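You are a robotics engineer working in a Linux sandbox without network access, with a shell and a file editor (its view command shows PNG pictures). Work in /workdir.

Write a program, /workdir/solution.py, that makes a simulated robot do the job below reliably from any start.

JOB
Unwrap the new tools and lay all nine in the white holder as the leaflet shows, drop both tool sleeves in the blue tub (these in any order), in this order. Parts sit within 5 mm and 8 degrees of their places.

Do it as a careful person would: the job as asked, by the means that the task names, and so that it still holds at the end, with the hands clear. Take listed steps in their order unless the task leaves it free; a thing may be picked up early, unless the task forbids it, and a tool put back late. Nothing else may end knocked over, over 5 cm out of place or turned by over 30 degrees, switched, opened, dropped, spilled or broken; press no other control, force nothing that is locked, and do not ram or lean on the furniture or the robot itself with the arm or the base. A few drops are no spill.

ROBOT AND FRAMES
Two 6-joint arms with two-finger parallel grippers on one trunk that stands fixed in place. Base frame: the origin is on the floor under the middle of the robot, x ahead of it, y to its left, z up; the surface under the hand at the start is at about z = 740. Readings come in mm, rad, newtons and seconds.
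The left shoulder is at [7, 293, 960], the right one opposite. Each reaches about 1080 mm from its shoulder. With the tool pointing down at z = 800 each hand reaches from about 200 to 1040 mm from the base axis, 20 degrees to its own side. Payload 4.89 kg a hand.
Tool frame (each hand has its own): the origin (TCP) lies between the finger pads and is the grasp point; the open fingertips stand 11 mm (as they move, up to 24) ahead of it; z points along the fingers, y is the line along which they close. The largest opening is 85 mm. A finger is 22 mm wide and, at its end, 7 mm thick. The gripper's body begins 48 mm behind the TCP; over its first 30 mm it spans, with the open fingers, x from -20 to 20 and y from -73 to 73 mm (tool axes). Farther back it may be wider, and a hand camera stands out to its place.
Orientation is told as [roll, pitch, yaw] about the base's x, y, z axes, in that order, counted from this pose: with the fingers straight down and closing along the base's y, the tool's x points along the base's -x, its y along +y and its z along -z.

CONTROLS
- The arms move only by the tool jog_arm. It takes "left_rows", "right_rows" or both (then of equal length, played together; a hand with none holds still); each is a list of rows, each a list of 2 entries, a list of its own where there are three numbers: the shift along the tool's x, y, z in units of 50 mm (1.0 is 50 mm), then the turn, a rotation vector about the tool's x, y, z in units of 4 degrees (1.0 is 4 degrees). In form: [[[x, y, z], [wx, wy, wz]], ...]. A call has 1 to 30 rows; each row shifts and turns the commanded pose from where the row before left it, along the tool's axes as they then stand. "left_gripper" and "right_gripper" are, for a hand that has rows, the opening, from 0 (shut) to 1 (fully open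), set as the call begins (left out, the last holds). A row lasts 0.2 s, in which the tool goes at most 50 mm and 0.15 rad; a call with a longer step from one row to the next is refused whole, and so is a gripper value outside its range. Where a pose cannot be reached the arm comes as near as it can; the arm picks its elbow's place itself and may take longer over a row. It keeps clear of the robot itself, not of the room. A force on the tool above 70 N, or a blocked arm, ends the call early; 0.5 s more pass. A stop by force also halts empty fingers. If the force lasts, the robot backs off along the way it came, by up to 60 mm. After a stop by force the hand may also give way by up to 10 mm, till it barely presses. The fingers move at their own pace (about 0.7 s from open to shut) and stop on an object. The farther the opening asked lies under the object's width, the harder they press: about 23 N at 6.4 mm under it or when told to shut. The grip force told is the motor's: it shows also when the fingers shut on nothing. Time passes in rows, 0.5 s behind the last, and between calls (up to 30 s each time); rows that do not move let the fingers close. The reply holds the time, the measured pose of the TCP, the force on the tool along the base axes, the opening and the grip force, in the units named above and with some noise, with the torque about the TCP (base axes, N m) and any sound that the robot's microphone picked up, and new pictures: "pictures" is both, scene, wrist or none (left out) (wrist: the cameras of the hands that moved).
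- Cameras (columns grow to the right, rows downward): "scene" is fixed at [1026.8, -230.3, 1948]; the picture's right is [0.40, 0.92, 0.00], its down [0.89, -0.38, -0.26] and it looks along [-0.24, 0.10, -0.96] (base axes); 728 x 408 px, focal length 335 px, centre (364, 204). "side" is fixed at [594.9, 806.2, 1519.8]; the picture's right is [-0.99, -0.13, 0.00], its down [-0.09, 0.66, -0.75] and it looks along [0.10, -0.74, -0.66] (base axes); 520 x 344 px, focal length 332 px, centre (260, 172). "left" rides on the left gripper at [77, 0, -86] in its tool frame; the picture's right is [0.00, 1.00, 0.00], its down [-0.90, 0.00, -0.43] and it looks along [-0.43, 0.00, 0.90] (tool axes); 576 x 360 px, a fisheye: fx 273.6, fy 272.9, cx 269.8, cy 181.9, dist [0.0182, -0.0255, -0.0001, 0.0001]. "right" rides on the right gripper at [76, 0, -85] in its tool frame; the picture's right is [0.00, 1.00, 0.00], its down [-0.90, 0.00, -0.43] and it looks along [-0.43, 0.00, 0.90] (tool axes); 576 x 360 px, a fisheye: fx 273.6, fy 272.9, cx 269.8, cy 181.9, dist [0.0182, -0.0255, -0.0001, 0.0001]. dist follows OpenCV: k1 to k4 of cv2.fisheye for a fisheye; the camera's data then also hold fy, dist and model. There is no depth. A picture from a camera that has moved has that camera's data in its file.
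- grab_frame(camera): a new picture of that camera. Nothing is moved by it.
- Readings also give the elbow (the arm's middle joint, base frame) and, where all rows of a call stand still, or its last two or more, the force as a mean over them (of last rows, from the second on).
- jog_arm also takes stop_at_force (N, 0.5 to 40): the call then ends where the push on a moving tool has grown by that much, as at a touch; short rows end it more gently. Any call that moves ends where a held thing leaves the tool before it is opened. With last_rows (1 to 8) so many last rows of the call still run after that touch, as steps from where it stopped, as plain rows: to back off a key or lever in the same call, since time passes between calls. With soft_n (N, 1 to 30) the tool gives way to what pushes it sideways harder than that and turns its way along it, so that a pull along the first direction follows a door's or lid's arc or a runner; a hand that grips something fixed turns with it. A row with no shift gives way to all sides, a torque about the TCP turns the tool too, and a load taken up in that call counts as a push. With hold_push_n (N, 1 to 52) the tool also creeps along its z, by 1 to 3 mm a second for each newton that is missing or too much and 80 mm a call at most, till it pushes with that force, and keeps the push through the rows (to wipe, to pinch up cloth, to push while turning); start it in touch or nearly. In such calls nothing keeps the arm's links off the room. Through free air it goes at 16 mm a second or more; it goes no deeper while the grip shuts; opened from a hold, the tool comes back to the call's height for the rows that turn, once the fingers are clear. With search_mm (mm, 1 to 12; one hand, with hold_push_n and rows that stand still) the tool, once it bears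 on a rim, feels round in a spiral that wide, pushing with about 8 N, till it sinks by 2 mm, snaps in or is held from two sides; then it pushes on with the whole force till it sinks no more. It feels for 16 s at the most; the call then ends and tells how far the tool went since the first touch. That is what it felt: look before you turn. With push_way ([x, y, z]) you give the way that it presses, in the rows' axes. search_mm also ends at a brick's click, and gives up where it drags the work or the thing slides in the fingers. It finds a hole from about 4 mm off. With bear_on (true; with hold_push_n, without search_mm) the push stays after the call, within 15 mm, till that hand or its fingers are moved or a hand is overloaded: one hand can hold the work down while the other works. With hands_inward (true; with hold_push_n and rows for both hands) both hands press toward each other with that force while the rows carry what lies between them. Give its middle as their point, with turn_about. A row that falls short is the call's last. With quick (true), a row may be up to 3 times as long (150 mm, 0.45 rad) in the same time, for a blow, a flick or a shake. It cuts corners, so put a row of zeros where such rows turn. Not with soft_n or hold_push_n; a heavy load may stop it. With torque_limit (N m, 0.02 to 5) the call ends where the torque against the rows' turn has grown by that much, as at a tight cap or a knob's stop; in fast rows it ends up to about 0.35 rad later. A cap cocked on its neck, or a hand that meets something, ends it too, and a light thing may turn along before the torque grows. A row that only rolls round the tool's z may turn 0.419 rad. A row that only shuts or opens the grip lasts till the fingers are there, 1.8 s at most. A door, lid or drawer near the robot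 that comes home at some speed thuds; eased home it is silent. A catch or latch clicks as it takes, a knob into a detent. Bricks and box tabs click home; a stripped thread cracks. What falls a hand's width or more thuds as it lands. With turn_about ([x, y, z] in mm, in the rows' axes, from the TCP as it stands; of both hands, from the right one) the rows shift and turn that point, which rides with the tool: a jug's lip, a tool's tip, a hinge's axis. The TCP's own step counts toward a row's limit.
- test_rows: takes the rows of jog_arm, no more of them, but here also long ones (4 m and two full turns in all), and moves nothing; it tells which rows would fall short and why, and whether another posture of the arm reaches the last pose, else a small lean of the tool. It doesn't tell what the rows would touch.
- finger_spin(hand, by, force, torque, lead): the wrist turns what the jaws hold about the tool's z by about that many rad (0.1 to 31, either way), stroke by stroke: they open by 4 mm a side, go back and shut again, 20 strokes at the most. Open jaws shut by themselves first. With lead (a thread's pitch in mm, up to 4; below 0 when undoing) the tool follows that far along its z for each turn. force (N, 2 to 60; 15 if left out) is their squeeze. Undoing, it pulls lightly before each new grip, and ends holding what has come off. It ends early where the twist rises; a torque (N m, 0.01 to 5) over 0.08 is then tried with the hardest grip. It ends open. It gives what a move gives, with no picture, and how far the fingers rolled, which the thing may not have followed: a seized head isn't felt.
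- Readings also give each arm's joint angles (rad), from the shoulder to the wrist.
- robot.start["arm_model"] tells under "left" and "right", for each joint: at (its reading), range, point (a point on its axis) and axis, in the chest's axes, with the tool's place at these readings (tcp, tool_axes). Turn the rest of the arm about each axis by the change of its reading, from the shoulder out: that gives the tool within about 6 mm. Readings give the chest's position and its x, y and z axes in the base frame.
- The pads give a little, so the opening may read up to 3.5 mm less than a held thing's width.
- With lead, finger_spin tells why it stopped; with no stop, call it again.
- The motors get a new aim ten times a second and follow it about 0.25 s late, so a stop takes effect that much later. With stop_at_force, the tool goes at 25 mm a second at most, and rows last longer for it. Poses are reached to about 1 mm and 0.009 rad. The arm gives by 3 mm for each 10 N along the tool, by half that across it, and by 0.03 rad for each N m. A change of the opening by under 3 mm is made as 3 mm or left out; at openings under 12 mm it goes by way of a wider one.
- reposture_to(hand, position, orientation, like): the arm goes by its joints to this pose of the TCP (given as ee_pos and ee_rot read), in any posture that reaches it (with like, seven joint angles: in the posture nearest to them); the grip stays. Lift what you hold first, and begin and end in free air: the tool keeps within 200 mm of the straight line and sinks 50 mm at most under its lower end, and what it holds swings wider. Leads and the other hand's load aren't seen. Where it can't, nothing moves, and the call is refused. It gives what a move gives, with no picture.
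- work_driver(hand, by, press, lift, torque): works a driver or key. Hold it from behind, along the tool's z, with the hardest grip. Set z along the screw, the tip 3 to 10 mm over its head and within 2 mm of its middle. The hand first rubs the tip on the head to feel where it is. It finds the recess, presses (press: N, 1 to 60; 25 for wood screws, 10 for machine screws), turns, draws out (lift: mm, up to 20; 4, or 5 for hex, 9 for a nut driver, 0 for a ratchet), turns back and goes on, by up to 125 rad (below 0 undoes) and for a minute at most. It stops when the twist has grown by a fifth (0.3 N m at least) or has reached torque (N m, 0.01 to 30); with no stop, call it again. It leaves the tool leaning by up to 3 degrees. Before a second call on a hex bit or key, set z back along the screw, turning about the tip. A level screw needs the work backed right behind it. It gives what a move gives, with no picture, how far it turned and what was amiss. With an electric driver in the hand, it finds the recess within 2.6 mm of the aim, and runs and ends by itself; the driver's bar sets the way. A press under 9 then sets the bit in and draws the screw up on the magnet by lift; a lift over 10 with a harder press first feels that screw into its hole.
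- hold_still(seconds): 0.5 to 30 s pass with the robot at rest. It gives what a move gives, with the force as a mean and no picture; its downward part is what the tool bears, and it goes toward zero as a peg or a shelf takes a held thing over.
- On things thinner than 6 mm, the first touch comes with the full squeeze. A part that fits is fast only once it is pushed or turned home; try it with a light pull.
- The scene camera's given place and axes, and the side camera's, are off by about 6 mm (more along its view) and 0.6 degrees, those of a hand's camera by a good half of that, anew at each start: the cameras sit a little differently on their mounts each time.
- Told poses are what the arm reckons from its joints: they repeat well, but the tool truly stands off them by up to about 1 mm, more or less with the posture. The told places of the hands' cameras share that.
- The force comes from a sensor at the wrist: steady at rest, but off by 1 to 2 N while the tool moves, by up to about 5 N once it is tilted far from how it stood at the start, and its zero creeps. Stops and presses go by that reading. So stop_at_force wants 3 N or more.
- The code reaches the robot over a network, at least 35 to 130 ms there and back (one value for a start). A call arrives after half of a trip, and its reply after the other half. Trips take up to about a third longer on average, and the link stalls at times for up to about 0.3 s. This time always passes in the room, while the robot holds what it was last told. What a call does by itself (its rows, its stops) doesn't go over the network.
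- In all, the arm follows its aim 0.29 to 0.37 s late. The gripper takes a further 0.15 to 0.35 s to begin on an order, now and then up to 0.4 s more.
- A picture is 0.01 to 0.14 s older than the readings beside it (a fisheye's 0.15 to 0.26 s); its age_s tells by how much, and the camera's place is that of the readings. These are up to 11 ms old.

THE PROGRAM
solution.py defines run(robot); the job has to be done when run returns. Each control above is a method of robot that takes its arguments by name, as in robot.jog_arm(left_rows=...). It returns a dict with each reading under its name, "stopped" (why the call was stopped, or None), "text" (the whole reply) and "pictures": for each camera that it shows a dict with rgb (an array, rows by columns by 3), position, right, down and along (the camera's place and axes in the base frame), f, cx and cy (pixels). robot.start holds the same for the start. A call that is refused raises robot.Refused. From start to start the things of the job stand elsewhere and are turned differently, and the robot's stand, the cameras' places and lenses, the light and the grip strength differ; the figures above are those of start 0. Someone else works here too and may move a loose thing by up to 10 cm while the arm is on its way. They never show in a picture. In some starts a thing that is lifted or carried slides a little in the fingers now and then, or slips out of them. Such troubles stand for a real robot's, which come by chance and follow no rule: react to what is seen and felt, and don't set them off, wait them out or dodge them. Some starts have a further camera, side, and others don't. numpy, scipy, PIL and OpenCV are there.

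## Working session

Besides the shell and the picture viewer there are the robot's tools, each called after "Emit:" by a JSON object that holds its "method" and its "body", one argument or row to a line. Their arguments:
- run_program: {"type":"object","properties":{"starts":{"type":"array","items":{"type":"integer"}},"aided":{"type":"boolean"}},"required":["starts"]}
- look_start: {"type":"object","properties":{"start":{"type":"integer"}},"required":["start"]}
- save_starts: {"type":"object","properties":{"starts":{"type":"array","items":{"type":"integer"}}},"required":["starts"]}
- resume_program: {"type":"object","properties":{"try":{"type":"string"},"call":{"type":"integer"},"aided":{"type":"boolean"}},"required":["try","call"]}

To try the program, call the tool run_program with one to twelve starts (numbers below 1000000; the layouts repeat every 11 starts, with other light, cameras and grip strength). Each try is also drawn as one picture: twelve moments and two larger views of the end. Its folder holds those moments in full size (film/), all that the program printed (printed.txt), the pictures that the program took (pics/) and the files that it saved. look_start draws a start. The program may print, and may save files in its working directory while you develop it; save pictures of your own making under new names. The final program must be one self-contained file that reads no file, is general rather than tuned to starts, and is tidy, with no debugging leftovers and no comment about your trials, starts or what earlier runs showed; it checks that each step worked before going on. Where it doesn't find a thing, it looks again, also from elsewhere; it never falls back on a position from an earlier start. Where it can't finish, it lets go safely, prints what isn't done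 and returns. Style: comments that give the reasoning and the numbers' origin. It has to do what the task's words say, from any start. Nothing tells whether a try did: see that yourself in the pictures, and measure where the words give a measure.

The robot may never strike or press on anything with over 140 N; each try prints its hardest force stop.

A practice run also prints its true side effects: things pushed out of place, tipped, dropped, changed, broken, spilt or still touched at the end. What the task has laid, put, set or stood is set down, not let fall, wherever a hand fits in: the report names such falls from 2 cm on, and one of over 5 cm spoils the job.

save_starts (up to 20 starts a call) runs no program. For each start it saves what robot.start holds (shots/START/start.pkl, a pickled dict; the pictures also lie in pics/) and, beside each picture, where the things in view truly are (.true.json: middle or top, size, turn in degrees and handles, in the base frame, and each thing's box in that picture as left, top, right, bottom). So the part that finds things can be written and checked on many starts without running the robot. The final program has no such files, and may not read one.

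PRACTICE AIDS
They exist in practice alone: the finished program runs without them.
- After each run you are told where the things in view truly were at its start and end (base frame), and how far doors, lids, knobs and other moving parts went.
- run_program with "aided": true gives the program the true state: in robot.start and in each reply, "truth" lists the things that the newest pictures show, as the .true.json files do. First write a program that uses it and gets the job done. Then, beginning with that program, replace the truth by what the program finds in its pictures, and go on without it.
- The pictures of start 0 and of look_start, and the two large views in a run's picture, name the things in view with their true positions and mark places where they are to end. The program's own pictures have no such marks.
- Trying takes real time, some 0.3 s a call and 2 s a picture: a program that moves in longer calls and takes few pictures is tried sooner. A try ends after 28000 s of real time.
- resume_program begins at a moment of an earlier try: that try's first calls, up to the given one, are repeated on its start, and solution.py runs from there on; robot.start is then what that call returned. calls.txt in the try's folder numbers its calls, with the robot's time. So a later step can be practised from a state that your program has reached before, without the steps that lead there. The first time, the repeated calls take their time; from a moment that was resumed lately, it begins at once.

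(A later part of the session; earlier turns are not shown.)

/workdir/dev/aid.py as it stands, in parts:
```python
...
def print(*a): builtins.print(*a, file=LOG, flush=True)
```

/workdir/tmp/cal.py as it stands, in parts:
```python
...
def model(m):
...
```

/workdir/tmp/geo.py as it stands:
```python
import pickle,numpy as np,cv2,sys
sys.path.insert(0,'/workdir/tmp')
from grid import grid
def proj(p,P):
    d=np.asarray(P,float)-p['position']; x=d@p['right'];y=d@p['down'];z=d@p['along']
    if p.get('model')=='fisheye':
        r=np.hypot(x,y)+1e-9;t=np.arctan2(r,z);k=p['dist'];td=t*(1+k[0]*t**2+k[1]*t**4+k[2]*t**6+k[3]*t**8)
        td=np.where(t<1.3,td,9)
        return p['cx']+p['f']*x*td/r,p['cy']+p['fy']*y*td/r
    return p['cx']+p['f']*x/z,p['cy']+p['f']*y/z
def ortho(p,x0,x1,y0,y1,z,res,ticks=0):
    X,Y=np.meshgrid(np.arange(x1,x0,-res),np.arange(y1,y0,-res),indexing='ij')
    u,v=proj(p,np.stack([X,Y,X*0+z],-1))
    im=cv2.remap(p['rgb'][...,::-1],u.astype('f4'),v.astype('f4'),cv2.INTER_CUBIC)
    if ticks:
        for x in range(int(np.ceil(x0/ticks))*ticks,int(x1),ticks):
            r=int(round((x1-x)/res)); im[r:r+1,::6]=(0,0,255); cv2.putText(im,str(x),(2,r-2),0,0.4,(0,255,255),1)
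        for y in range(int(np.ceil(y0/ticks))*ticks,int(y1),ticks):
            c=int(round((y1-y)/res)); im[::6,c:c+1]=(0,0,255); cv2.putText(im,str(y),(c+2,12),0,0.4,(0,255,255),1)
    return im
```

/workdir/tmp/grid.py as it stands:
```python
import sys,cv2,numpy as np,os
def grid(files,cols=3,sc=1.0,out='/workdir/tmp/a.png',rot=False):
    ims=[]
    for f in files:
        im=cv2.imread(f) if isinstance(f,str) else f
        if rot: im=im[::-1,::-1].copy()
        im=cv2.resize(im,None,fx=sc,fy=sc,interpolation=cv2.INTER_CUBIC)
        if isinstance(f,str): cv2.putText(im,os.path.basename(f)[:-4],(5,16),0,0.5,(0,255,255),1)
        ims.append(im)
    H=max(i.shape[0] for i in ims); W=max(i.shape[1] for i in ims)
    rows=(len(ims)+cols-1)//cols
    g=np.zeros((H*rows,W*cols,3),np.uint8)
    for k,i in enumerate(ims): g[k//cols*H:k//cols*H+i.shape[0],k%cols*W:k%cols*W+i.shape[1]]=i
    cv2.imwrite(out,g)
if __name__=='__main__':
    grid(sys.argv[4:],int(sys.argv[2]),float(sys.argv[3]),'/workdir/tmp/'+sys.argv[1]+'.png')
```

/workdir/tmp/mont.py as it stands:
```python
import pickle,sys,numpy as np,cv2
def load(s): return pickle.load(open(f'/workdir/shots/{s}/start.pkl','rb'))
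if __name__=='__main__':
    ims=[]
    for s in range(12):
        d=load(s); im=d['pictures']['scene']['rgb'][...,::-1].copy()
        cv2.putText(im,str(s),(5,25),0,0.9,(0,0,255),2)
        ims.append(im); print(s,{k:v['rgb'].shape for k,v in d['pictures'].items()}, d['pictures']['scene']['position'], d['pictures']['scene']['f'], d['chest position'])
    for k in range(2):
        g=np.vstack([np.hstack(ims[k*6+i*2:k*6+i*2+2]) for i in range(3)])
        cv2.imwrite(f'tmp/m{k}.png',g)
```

View /workdir/tmp/a.png

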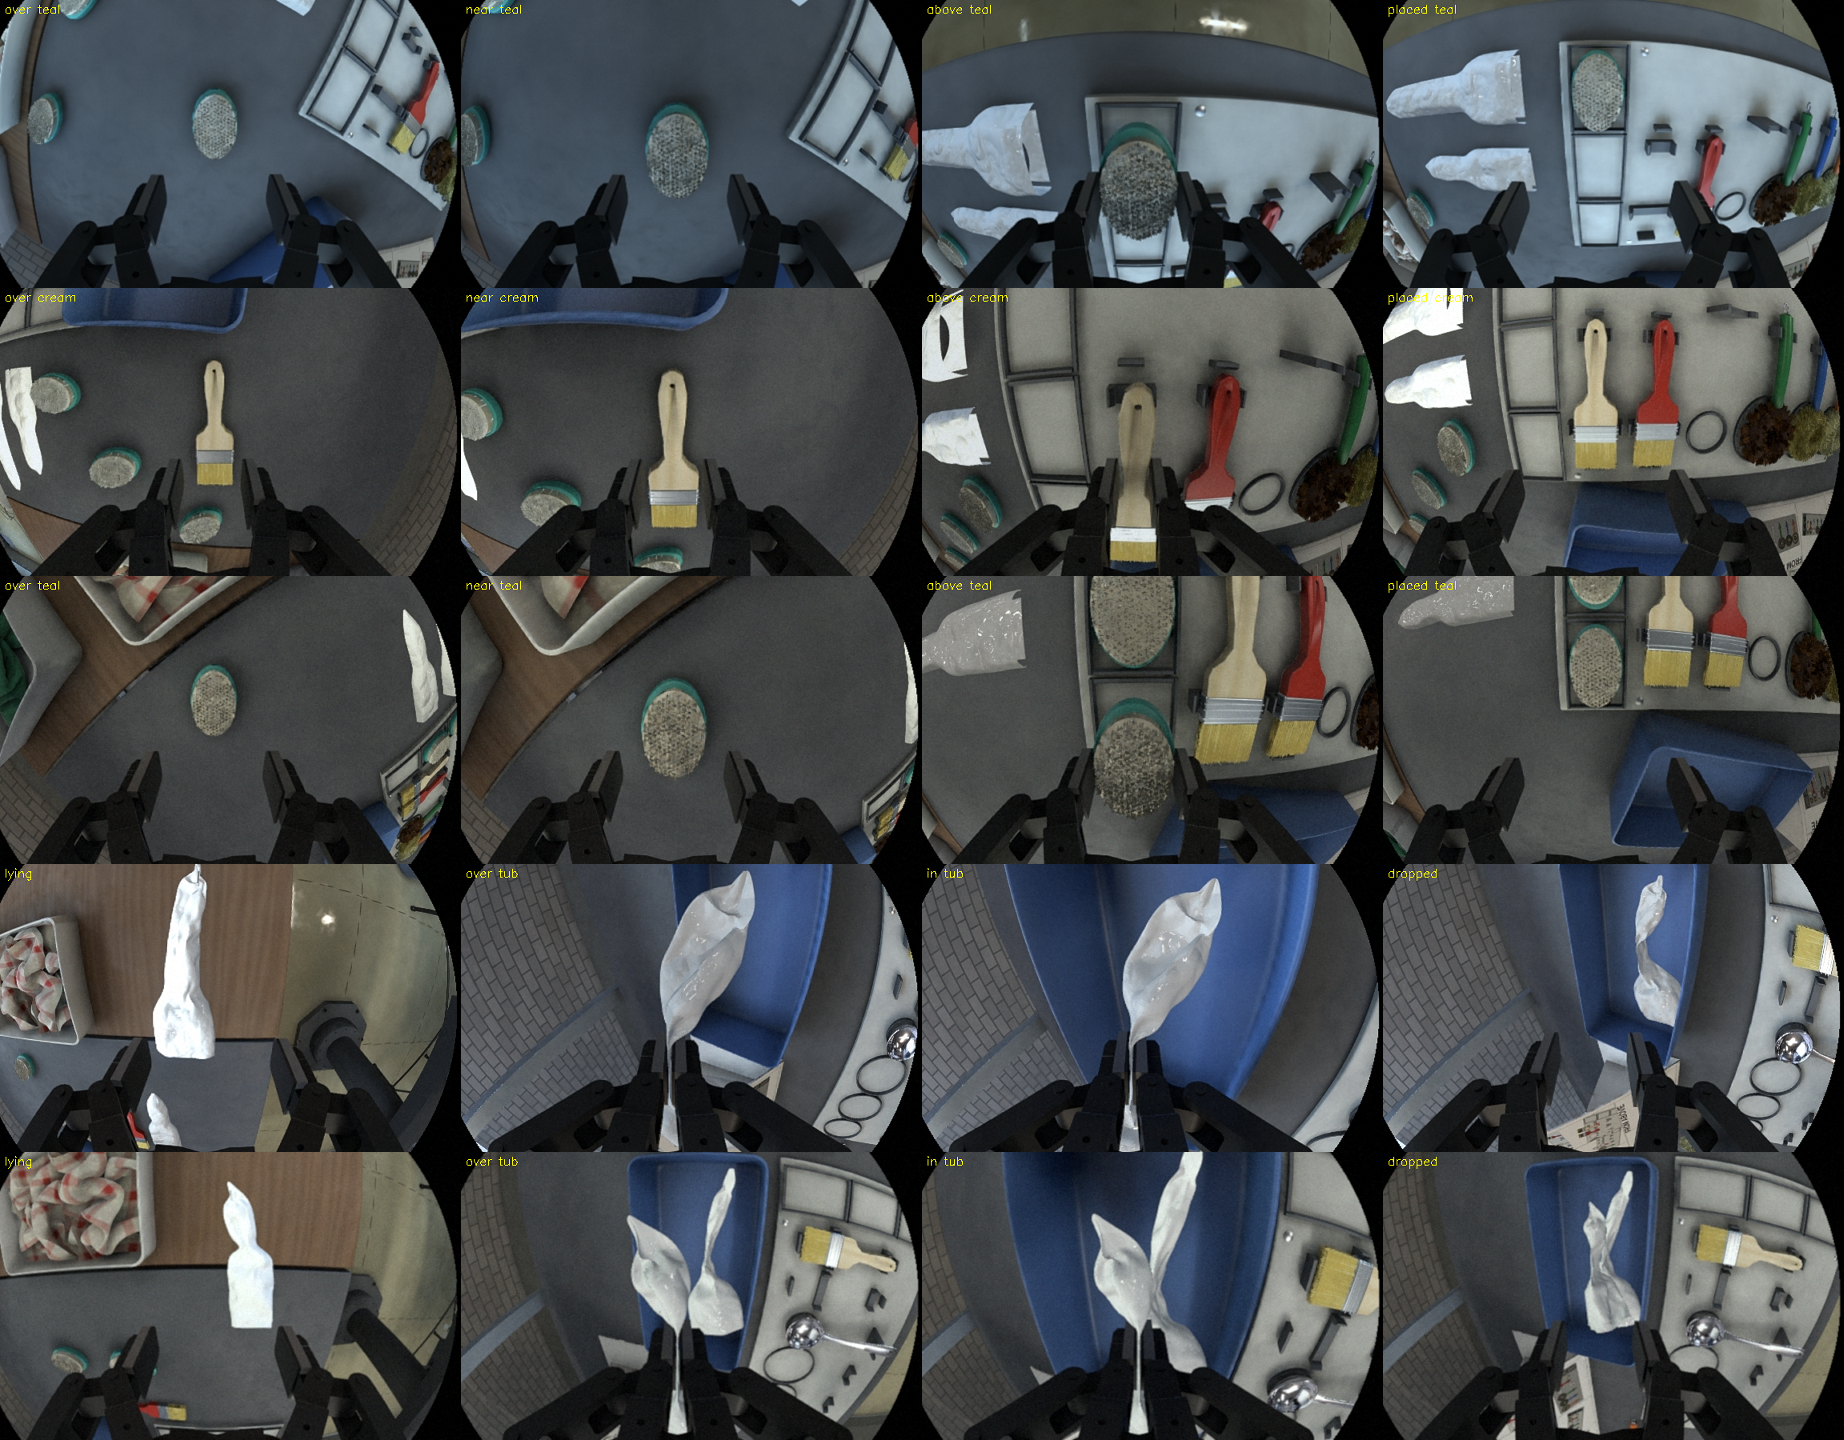

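```bash
cd /workdir/tmp && python3 - <<'E'
from geo import *
from mont import load
ims=[]
for s in (0,3,5,9):
    d=load(s); 
    import json
    T=json.load(open(f'/workdir/shots/{s}/pics/000_scene.true.json'))['things']
    sl=np.array(min(t['centre'] for t in T if t['name']=='tool sleeve')[:2]); o=np.round((sl-[613,-505])/50)*50; H=o+[705,-63]
    p=dict(d['pictures']['scene']); p['position']=p['position']-[H[0],H[1],0]
    ims.append(ortho(p,-350,650,-1150,750,740,2,100)); print(s,H)
grid(ims,2,1)
E
```

```text
0 [705. -63.]
3 [755. 137.]
5 [705.  87.]
9 [655. -13.]
```

View /workdir/tmp/a.png

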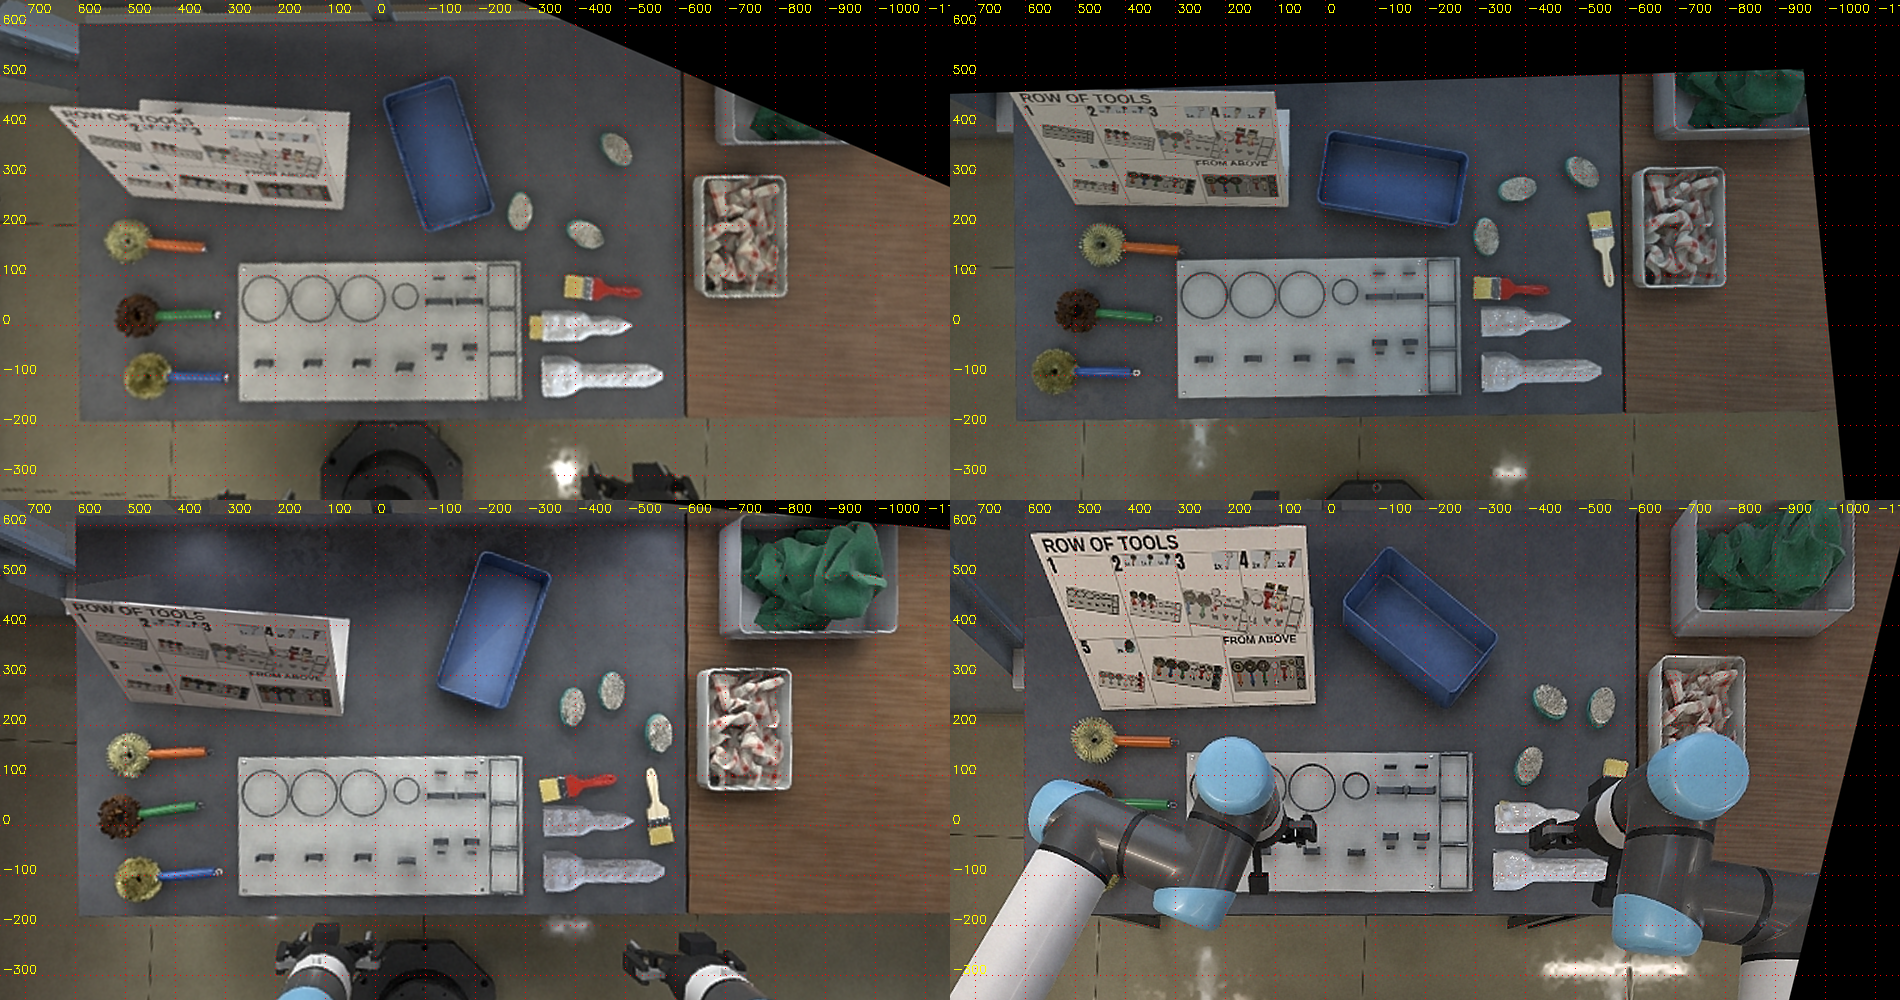

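```bash
mkdir -p /workdir/src && cd /workdir
cat > src/10_core.py <<'E'
"""Unwrap two tools, lay nine tools in the white holder, then drop both sleeves in the blue tub.

Everything is found with the two wrist cameras. The holder is screwed down, so it doubles as a
calibration target for them. Each part is found by its colour and outline, looked at again just
before the grip, measured in the hand, set down by touch and measured once more in its place.

Lengths are in mm and angles in degrees. A pose is [x, y, z, roll, pitch, yaw] in the base frame.
"""
import math
from dataclasses import dataclass

import cv2
import numpy as np
from scipy.ndimage import map_coordinates
from scipy.optimize import least_squares
from scipy.spatial.transform import Rotation

# ----------------------------------------------------------------------------------------------
# Geometry
# ----------------------------------------------------------------------------------------------

DOWN = np.diag([-1.0, 1.0, -1.0])  # the tool's axes at roll = pitch = yaw = 0
UP = np.array([0.0, 0.0, 1.0])


def pose(position, yaw=0.0, pitch=0.0, roll=0.0):
    return np.array([*position, roll, pitch, yaw], float)


def axes(p):
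    return Rotation.from_euler('xyz', p[3:], degrees=True).as_matrix()


def apply(p, points):
    """Points given in the frame of pose p, in the base frame."""
    return np.asarray(points, float) @ axes(p).T + p[:3]


def local(p, points):
    return (np.asarray(points, float) - p[:3]) @ axes(p)


def from_axes(position, matrix, yaw_near):
    """The pose with these axes, its yaw counted on from yaw_near without a jump of 360."""
    roll, pitch, yaw = Rotation.from_matrix(matrix).as_euler('xyz', degrees=True)
    return pose(position, yaw_near + wrap(yaw - yaw_near), pitch, roll)


def raised(p, height):
    return p + [0, 0, height, 0, 0, 0]


def wrap(angle, period=360.0):
    return (angle + period / 2) % period - period / 2


def heading(yaw):
    return np.array([math.cos(math.radians(yaw)), math.sin(math.radians(yaw)), 0.0])


def bearing(vector):
    return math.degrees(math.atan2(vector[1], vector[0]))


def apart(a, b):
    """Distance as seen from above."""
    return math.hypot(a[0] - b[0], a[1] - b[1])


def ramp(value, zero, one):
    return np.clip((value - zero) / (one - zero), 0, 1)


def blur(image, sigma):
    return cv2.GaussianBlur(image, (0, 0), sigma)


def block(xs, ys, zs):
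    return np.array([(x, y, z) for x in xs for y in ys for z in zs], float)


def fingertip(opening):
    """How far the fingertips stand ahead of the TCP. They swing on 57 mm links, which gives the
    stated 11 mm when open and just under 25 mm when shut."""
    return math.sqrt(57.15 ** 2 - (opening / 2 - 4.9) ** 2) - 32.04


def gripper_blocks(opening):
    """The gripper as convex blocks in the tool frame: pad, finger and links of each side, palm."""
    tip, half = fingertip(opening), opening / 2
    blocks = [block((-38, 38), (-44, 44), (-140, -78)), block((-20, 20), (-40, 40), (-78, -52))]
    for s in (-1, 1):
        root = block((-11, 11), (s * half, s * (half + 15)), [tip - 38])
        knuckle = block((-16, 16), (s * half, s * (half + 31)), (tip - 46, tip - 60))
        blocks += [np.vstack([block((-11, 11), (s * half, s * (half + 7)), [tip]), root]),
                   np.vstack([root, knuckle]),
                   np.vstack([knuckle, block((-20, 20), (s * 5, s * 45), [-85])])]
    return blocks
E
cat > src/20_view.py <<'E'


# ----------------------------------------------------------------------------------------------
# Pictures
# ----------------------------------------------------------------------------------------------

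class View:
    """One wrist picture with its camera, corrected by `fix` (3 shifts, 3 turns, camera axes)."""

    def __init__(self, picture, tool, opening, fix, white):
        self.picture, self.tool = picture, tool
        self.rgb = blur(picture['rgb'].astype(np.float32), 0.6) / white.astype(np.float32)
        self.grey = self.rgb.mean(2)
        self.maps = {}
        self.correct(fix)
        # Usable are the pixels inside the lens's circle that the gripper doesn't cover.
        free = np.zeros(self.grey.shape, np.uint8)
        centre = (round(picture['cx']), round(picture['cy']))
        cv2.circle(free, centre, round(0.98 * picture['f']), 1, -1)
        for corners in gripper_blocks(opening):
            pixels = self.project(apply(tool, corners @ DOWN))
            cv2.fillConvexPoly(free, cv2.convexHull(pixels.round().astype(np.int32)), 0)
        self.free = cv2.erode(free, np.ones((5, 5), np.uint8), borderValue=0).astype(np.float32)

    def correct(self, fix):
        told = np.stack([self.picture[k] for k in ('right', 'down', 'along')], 1)
        told = Rotation.from_matrix(told).as_matrix()  # the told axes are rounded
        self.origin = self.picture['position'] + told @ fix[:3]
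        self.axes = told @ Rotation.from_rotvec(fix[3:], degrees=True).as_matrix()

    def project(self, points):
        """Pixels (column, row) of base-frame points, by OpenCV's fisheye model."""
        c = self.picture
        x, y, z = np.moveaxis((points - self.origin) @ self.axes, -1, 0)
        radius = np.hypot(x, y) + 1e-9
        angle = np.arctan2(radius, z)
        # Beyond 1.3 rad, well outside the picture, the polynomial would fold back.
        bend = np.polyval([*c['dist'][::-1], 1], np.minimum(angle, 1.3) ** 2)
        scale = angle * bend / radius
        return np.stack([c['cx'] + c['f'] * x * scale, c['cy'] + c['fy'] * y * scale], -1)

    def sample(self, image, pixels):
        return map_coordinates(image, [pixels[..., 1], pixels[..., 0]], order=1)

    def overhead(self, image, points):
        """A picture's values at a grid of base-frame points, and where they are really seen."""
        pixels = self.project(points).astype(np.float32)
        seen = cv2.remap(self.free, pixels, None, cv2.INTER_LINEAR) > 0.99
        return cv2.remap(image, pixels, None, cv2.INTER_LINEAR), seen

    def profiles(self, image, pixels, normals, offsets):
        """The image along short lines through pixels, and whether each line is wholly seen."""
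        lines = pixels[:, None] + normals[:, None] * offsets[..., None]
        return self.sample(image, lines), self.sample(self.free, lines).min(1) > 0.99


def grid(frame, xs, ys, step):
    """Base-frame points of a level grid over the ranges xs, ys of a frame; rows run along x."""
    x, y = np.meshgrid(np.arange(*xs, step), np.arange(*ys, step), indexing='ij')
    return apply(frame, np.stack([x, y, 0 * x], -1))
E
cat > src/30_holder.py <<'E'


# ----------------------------------------------------------------------------------------------
# The holder. Its frame lies in the middle of the plate's top face, x ahead and y to the left.
# Its sizes were measured in close pictures.
# ----------------------------------------------------------------------------------------------

PLATE = (136.0, 279.0)  # half length, half width
PLATE_THICKNESS = 10.0
RINGS = [(65.2, 224.2, 45.0), (65.2, 128.2, 45.0), (65.2, 32.3, 45.0), (69.2, -53.6, 24.5)]
POCKET_WALL_Y, POCKET_DIVIDER_X = -217.3, 44.5
WALL_HEIGHT = 7.0  # of rings and pockets


def holder_marks():
    """Points on the holder's dark walls (ridges) and on the plate's edge, with their normals."""
    marks = []
    middle = WALL_HEIGHT / 2  # a wall's outline is centred on this height from any side
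    for x, y, radius in RINGS:
        for angle in range(0, 360, 10 if radius > 30 else 20):
            c, s, _ = heading(angle)
            if abs(s) < 0.88:  # where two rings meet they can't be told apart
                marks.append((x + radius * c, y + radius * s, middle, c, s, 0, True))
    for x in (-115, -100, -85, -70, -25, -10, 10, 25, 100, 110, 120):
        marks.append((x, POCKET_WALL_Y, middle, 0, 1, 0, True))
    for s in (-1, 1):
        marks += [(s * POCKET_DIVIDER_X, y, middle, 1, 0, 0, True) for y in (-234, -244, -254)]
        marks += [(s * PLATE[0], y, 0, s, 0, 0, False) for y in range(-180, 251, 20)]
    marks += [(x, PLATE[1], 0, 0, 1, 0, False) for x in range(-110, 111, 20)]
    marks = np.array(marks, float)
    return marks[:, :3], marks[:, 3:6], marks[:, 6] > 0


def search_holder(views, height):
    """The holder's rough pose and a score up to 1, by matching a drawing of it from above."""
    step = 4.0
    points = grid(pose((0, 0, height)), (250, 1250), (-750, 850), step)

    def contrast(image):  # keeps walls and edges, drops the lighting
        return np.tanh((blur(image, 1.0) - blur(image, 4.0)) / 0.12)

    total, count = 0, 0
    for view in views:
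        grey, seen = view.overhead(view.grey, points)
        seen = cv2.erode(seen.astype(np.float32), np.ones((7, 7)))
        total, count = total + contrast(np.log(grey + 5)) * seen, count + seen
    scene = (total / np.maximum(count, 1)).astype(np.float32)

    sheet = grid(pose((0, 0, 0)), (-200, 201), (-340, 341), step)
    best = (None, 0.0)
    for yaw in np.arange(-15, 15.1, 1.5):
        x, y, _ = np.moveaxis(local(pose((0, 0, 0), yaw), sheet), -1, 0)
        wall = np.min([abs(np.hypot(x - cx, y - cy) - r) for cx, cy, r in RINGS]
                      + [abs(y - POCKET_WALL_Y)], 0)
        drawing = ((abs(x) < PLATE[0]) & (abs(y) < PLATE[1])) * ramp(wall, 0, 5)
        match = cv2.matchTemplate(scene, contrast(drawing.astype(np.float32)), cv2.TM_CCORR_NORMED)
        _, score, _, (column, row) = cv2.minMaxLoc(match)
        if score > best[1]:
            centre = points[row + sheet.shape[0] // 2, column + sheet.shape[1] // 2]
            best = (pose(centre, yaw), score)
    return best


def measure_marks(view, holder, slack):
    """Finds the holder's marks within `slack` mm of where they should be in a view. Returns their
    indices, the pixels found and the picture directions along which they were measured."""
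    points, normals, ridge = holder_marks()
    points, normals = apply(holder, points), normals @ axes(holder).T
    pixels = view.project(points)
    tangent = view.project(points + np.cross(normals, UP)) - pixels
    across = tangent[:, ::-1] * [1, -1] / (np.linalg.norm(tangent, axis=1)[:, None] + 1e-9)
    scale = ((view.project(points + normals) - pixels) * across).sum(1)
    across *= np.sign(scale)[:, None]
    wall = 4 * view.picture['f'] / np.linalg.norm(points - view.origin, axis=1)
    reach = slack * abs(scale) + wall + 2
    along = np.linspace(-1, 1, 61)
    grey, seen = view.profiles(view.grey + 1, pixels, across, reach[:, None] * along)
    first, last = grey[:, :5].mean(1)[:, None], grey[:, -5:].mean(1)[:, None]

    # A wall is a dark band between two stretches of equally bright plate.
    shade = grey / (first + (last - first) * (along + 1) / 2)
    dark = ramp(shade, 0.82, 0.62)
    wall_at = (dark * along).sum(1) / (dark.sum(1) + 1e-9)
    is_wall = (shade.min(1) < 0.7) & (abs(np.log(first / last)[:, 0]) < 0.35)
    # An edge is a step down to the table; only edges whose side face is hidden are sharp.
    bright = ramp((grey - last) / np.maximum(first - last, 1), 0.3, 0.7)
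    edge_at = bright.mean(1) * 2 - 1
    is_edge = (last < 0.7 * first)[:, 0] & (((points - view.origin) * normals).sum(1) > 5)

    found = np.flatnonzero(seen & np.where(ridge, is_wall, is_edge))
    pixels = pixels + across * (np.where(ridge, wall_at, edge_at) * reach)[:, None]
    return found, pixels[found], across[found]


def fit_holder(views, holder, fix, slacks):
    """Fits the holder's place and the camera's correction together; views with the hand turned
    tell the two apart. Returns both and the number of marks that agree within a pixel."""
    points = holder_marks()[0]
    spread = np.array([4, 4, 6, 0.5, 0.5, 0.5])  # how far a wrist camera sits off, as stated
    state = np.r_[holder[[0, 1, 5]], fix]

    def unpack(state):
        for view in views:
            view.correct(state[3:])
        return pose((state[0], state[1], holder[2]), state[2])

    for slack in slacks:
        found = [measure_marks(view, unpack(state), slack) for view in views]

        def misses(state):
            marks = apply(unpack(state), points)
            return np.concatenate([((view.project(marks[i]) - pixels) * across).sum(1)
                                   for view, (i, pixels, across) in zip(views, found)]
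                                  + [0.5 * state[3:] / spread])

        state = least_squares(misses, state, loss='soft_l1', f_scale=0.5, max_nfev=12).x
    return unpack(state), state[3:], int((abs(misses(state)[:-6]) < 1).sum())
E
cat > tmp/off.py <<'E'
import sys,pickle,glob,time,json,numpy as np,cv2
sys.path.insert(0,'/workdir/tmp')
from grid import grid as montage
src=''.join(open(f).read() for f in sorted(glob.glob('/workdir/src/[0-9]*.py')))
exec(compile(src,'sol','exec'))
def L(r): return pickle.load(open(f'/workdir/runs/{r}/data.pkl','rb'))
def toolof(d): return from_axes(d['pos'],d['R']@DOWN,0)
def mk(d,fix=np.zeros(6),white=np.ones(3)): return View(d['pic'],toolof(d),d['w'],np.array(fix),np.array(white))
def startviews(s):
    d=pickle.load(open(f'/workdir/shots/{s}/start.pkl','rb'))
    T=json.load(open(f'/workdir/shots/{s}/pics/000_scene.true.json'))['things']
    sl=np.array(min(t['centre'] for t in T if t['name']=='tool sleeve')[:2]); H=np.round((sl-[613,-505])/50)*50+[705,-63]
    return [View(d['pictures'][h],np.r_[d[h+'_ee_pos'],np.degrees(d[h+'_ee_rot'])],85,np.zeros(6),np.ones(3)) for h in('left','right')],H
def bgr(v): return v.picture['rgb'][...,::-1].copy()
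E
cd tmp && python3 - <<'E'
from off import *
for s in list(range(20))+[20,31,42,53,64,75]:
    V,H=startviews(s); t=time.time(); h,sc=search_holder(V,750); print(s,(h[:2]-H).round(),h[5],round(sc,2),round(time.time()-t,1),end=' | ')
print()
for st in (0,5,8):
    D=L(f'006_start{st}'); H=pose((705+D[0]['o'][0]+6,-63+D[0]['o'][1]-5,750),1)
    for idx in (range(10),range(15,25)):
        V=[mk(D[i]) for i in idx]; t=time.time()
        h,fix,n=fit_holder(V,H,np.zeros(6),[12,8,5,3,2,2]); print(st,(h-np.r_[D[0]['o'],0,0,0]).round(2),fix.round(2),n,round(time.time()-t,1))
print([(D[i]['pos']-D[0]['o']-[705,-63,750]).round().tolist()+[round(toolof(D[i])[5])] for i in list(range(10))+list(range(15,25))])
ims=[]
for st in (0,5):
  D=L(f'006_start{st}'); H=pose((705+D[0]['o'][0],-63+D[0]['o'][1],750)); V=[mk(D[i]) for i in range(15,25)]; h,fix,n=fit_holder(V,H,np.zeros(6),[8,5,3,2])
  for i in (33,34,35,36,37,38):
    v=mk(D[i],fix); im=bgr(v); im=(255*(im/255.)**0.6).astype('u1'); c,_=cv2.findContours(v.free.astype('u1'),cv2.RETR_LIST,cv2.CHAIN_APPROX_NONE); cv2.drawContours(im,c,-1,(0,0,255),1); ims.append(im)
montage(ims,3,1.0)
E
```

```text
0 [ 5. -3.] 0.0 0.68 0.1 | 1 [ 3. -1.] 0.0 0.74 0.1 | 2 [ 1. -1.] 0.0 0.65 0.1 | 3 [-5. -3.] 0.0 0.57 0.1 | 4 [ 1. -1.] 0.0 0.7 0.1 | 5 [-3. -5.] 0.0 0.7 0.0 | 6 [-5. -7.] 0.0 0.64 0.1 | 7 [-1.  1.] 0.0 0.66 0.1 | 8 [-1. -1.] 0.0 0.71 0.1 | 9 [-1. -1.] 0.0 0.7 0.1 | 10 [-1. -1.] 0.0 0.66 0.1 | 11 [-3.  1.] 0.0 0.65 0.1 | 12 [-1. -1.] 0.0 0.69 0.0 | 13 [-3. -1.] 0.0 0.67 0.1 | 14 [ 3. -3.] 0.0 0.63 0.1 | 15 [-3. -5.] 0.0 0.65 0.1 | 16 [-3. -1.] 0.0 0.58 0.0 | 17 [-1.  1.] 0.0 0.59 0.0 | 18 [-1. -3.] 0.0 0.67 0.0 | 19 [-5. -1.] 0.0 0.68 0.1 | 20 [-5. -5.] 0.0 0.56 0.1 | 31 [ 3. -1.] 0.0 0.66 0.0 | 42 [-5.  3.] 0.0 0.72 0.1 | 53 [-1. -1.]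 0.0 0.69 0.1 | 64 [-1. -5.] 0.0 0.72 0.0 | 75 [-5. -1.] 0.0 0.74 0.0 | sol:239: RuntimeWarning: invalid value encountered in divide
sol:242: RuntimeWarning: divide by zero encountered in divide
sol:242: RuntimeWarning: invalid value encountered in divide
sol:242: RuntimeWarning: divide by zero encountered in log
Traceback (most recent call last):
  File "<stdin>", line 9, in <module>
ValueError: operands could not be broadcast together with shapes (6,) (5,) 
```

View /workdir/tmp/a.png

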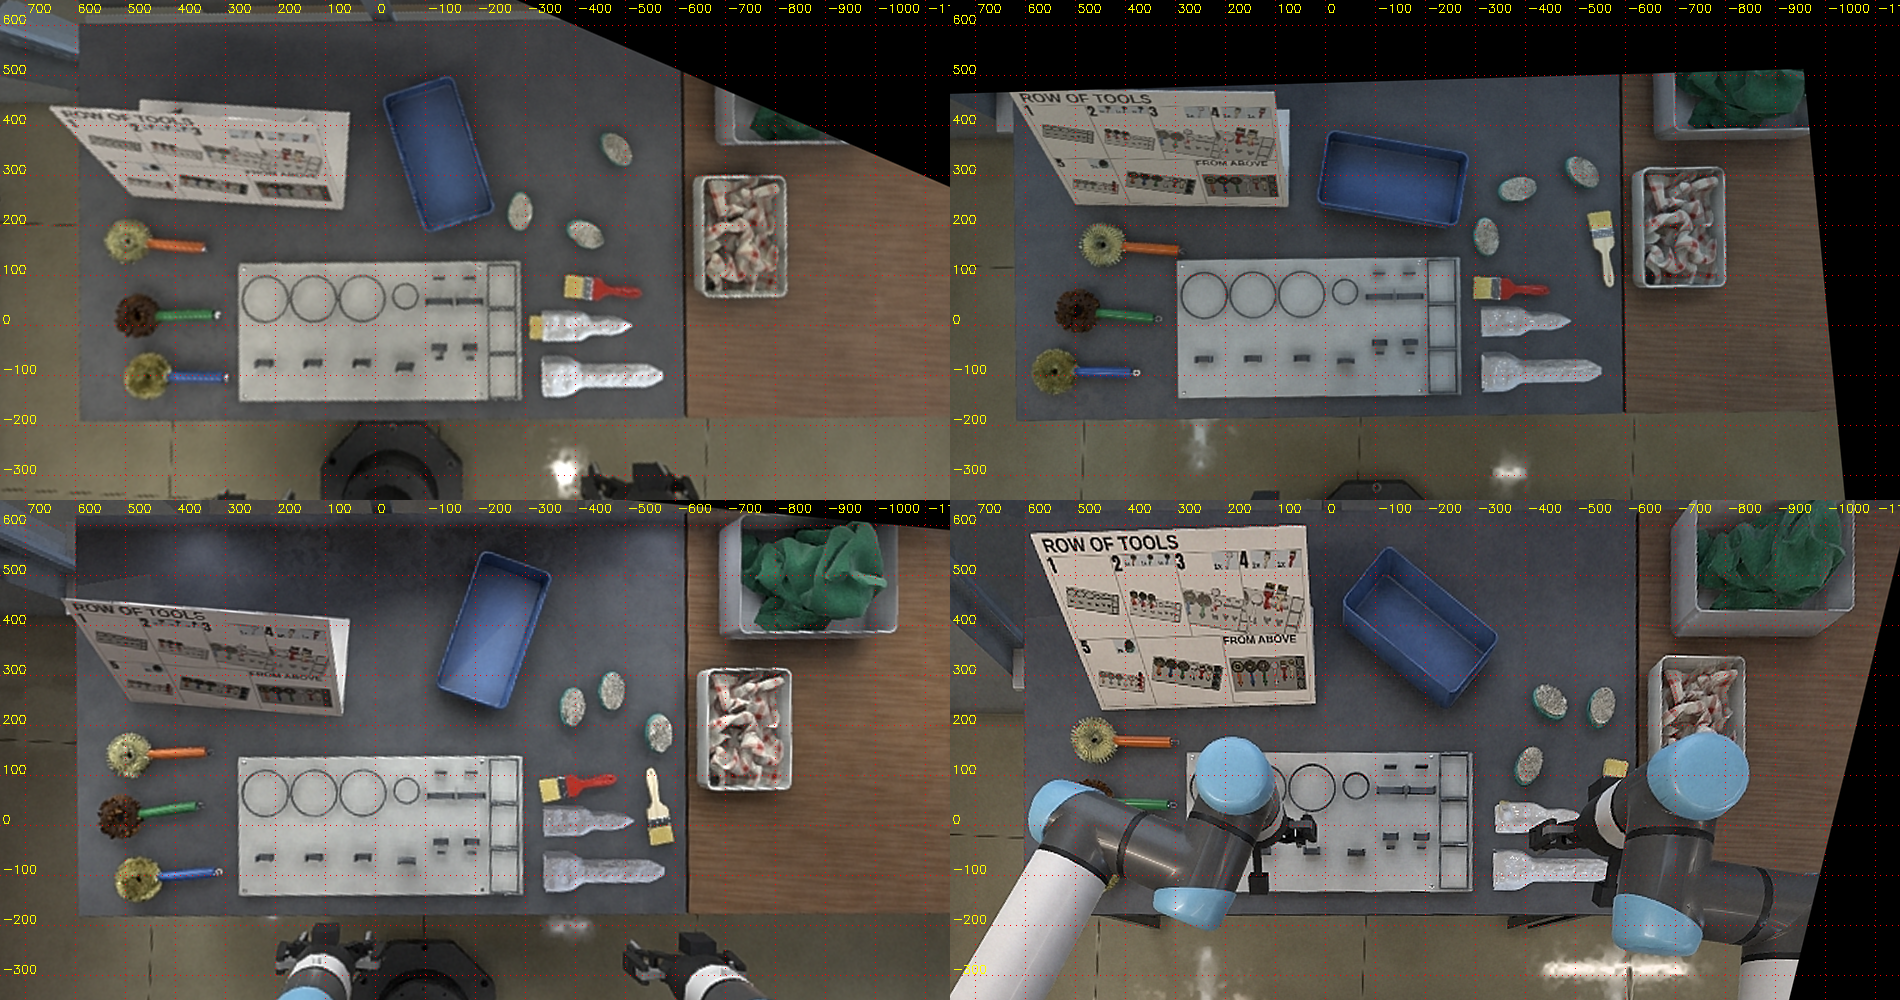

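```bash
cd /workdir && sed -i "s/return map_coordinates(image, \[pixels\[..., 1\], pixels\[..., 0\]\], order=1)/return map_coordinates(image, [pixels[..., 1], pixels[..., 0]], order=1, mode='nearest')/" src/20_view.py && cd tmp && python3 - <<'E'
from off import *
for st in (0,5,8):
    D=L(f'006_start{st}'); o=np.r_[D[0]['o'][:2],0]; H=pose((705+o[0]+6,-63+o[1]-5,750),1)
    for idx in (range(10),range(15,25)):
        V=[mk(D[i]) for i in idx]; t=time.time()
        h,fix,n=fit_holder(V,H,np.zeros(6),[12,8,5,3,2,2]); print(st,(h-np.r_[o,0,0,0]).round(2),fix.round(2),n,round(time.time()-t,1))
print([(D[i]['pos']-o-[705,-63,750]).round().tolist()+[round(toolof(D[i])[5])] for i in list(range(10))+list(range(15,25))])
ims=[]
for st in (0,5):
  D=L(f'006_start{st}'); H=pose((705+D[0]['o'][0],-63+D[0]['o'][1],750)); V=[mk(D[i]) for i in range(15,25)]; h,fix,n=fit_holder(V,H,np.zeros(6),[8,5,3,2])
  for i in (33,34,35,36,37,38):
    v=mk(D[i],fix); im=bgr(v); im=(255*(im/255.)**0.6).astype('u1'); c,_=cv2.findContours(v.free.astype('u1'),cv2.RETR_LIST,cv2.CHAIN_APPROX_NONE); cv2.drawContours(im,c,-1,(0,0,255),1); ims.append(im)
montage(ims,3,1.0)
E
```

```text
0 [ 7.0439e+02 -6.3010e+01  7.5000e+02  0.0000e+00  0.0000e+00 -8.0000e-02] [ 0.5   0.97 -2.97  0.3   0.    0.36] 960 0.5
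0 [ 7.0621e+02 -6.4330e+01  7.5000e+02  0.0000e+00  0.0000e+00 -2.0000e-02] [ -0.54  -0.24 -10.41   0.02   0.03  -0.37] 793 0.5
5 [705.71 -63.53 750.     0.     0.     0.  ] [ 1.3   3.16 -2.81 -0.13  0.52 -0.03] 930 0.5
5 [ 7.0409e+02 -6.3520e+01  7.5000e+02  0.0000e+00  0.0000e+00 -1.2000e-01] [ 1.56 -2.45 -0.53 -0.54  0.23 -0.02] 732 0.5
8 [ 7.0402e+02 -6.3500e+01  7.5000e+02  0.0000e+00  0.0000e+00 -6.0000e-02] [ 0.18 -2.1  -1.38 -0.41  0.11  0.09] 952 0.5
8 [ 7.0625e+02 -6.3440e+01  7.5000e+02  0.0000e+00  0.0000e+00 -2.3000e-01] [ 2.45  0.54 -2.36  0.04 -0.02  0.24] 748 0.5
[[15.0, 43.0, 250.0, 0], [14.0, 113.0, 150.0, 0], [-4.0, 113.0, 150.0, 90], [-4.0, 43.0, 150.0, -90], [15.0, -87.0, 150.0, -1], [-6.0, -87.0, 130.0, -90], [-6.0, -87.0, 130.0, 90], [-6.0, 163.0, 90.0, 0], [-5.0, 63.0, 90.0, 0], [-46.0, -37.0, 80.0, 0], [16.0, -138.0, 250.0, 0], [15.0, -136.0, 150.0, 0], [-5.0, -138.0, 150.0, 90], [-5.0, -167.0, 151.0, -90], [15.0, -37.0, 150.0, 0], [-5.0, -37.0, 131.0, 90], [55.0, -157.0, 80.0, 0], [-25.0, -157.0, 80.0, 0], [-6.0, -157.0, 90.0, 90], [-5.0, -196.0, 90.0, -90]]
```

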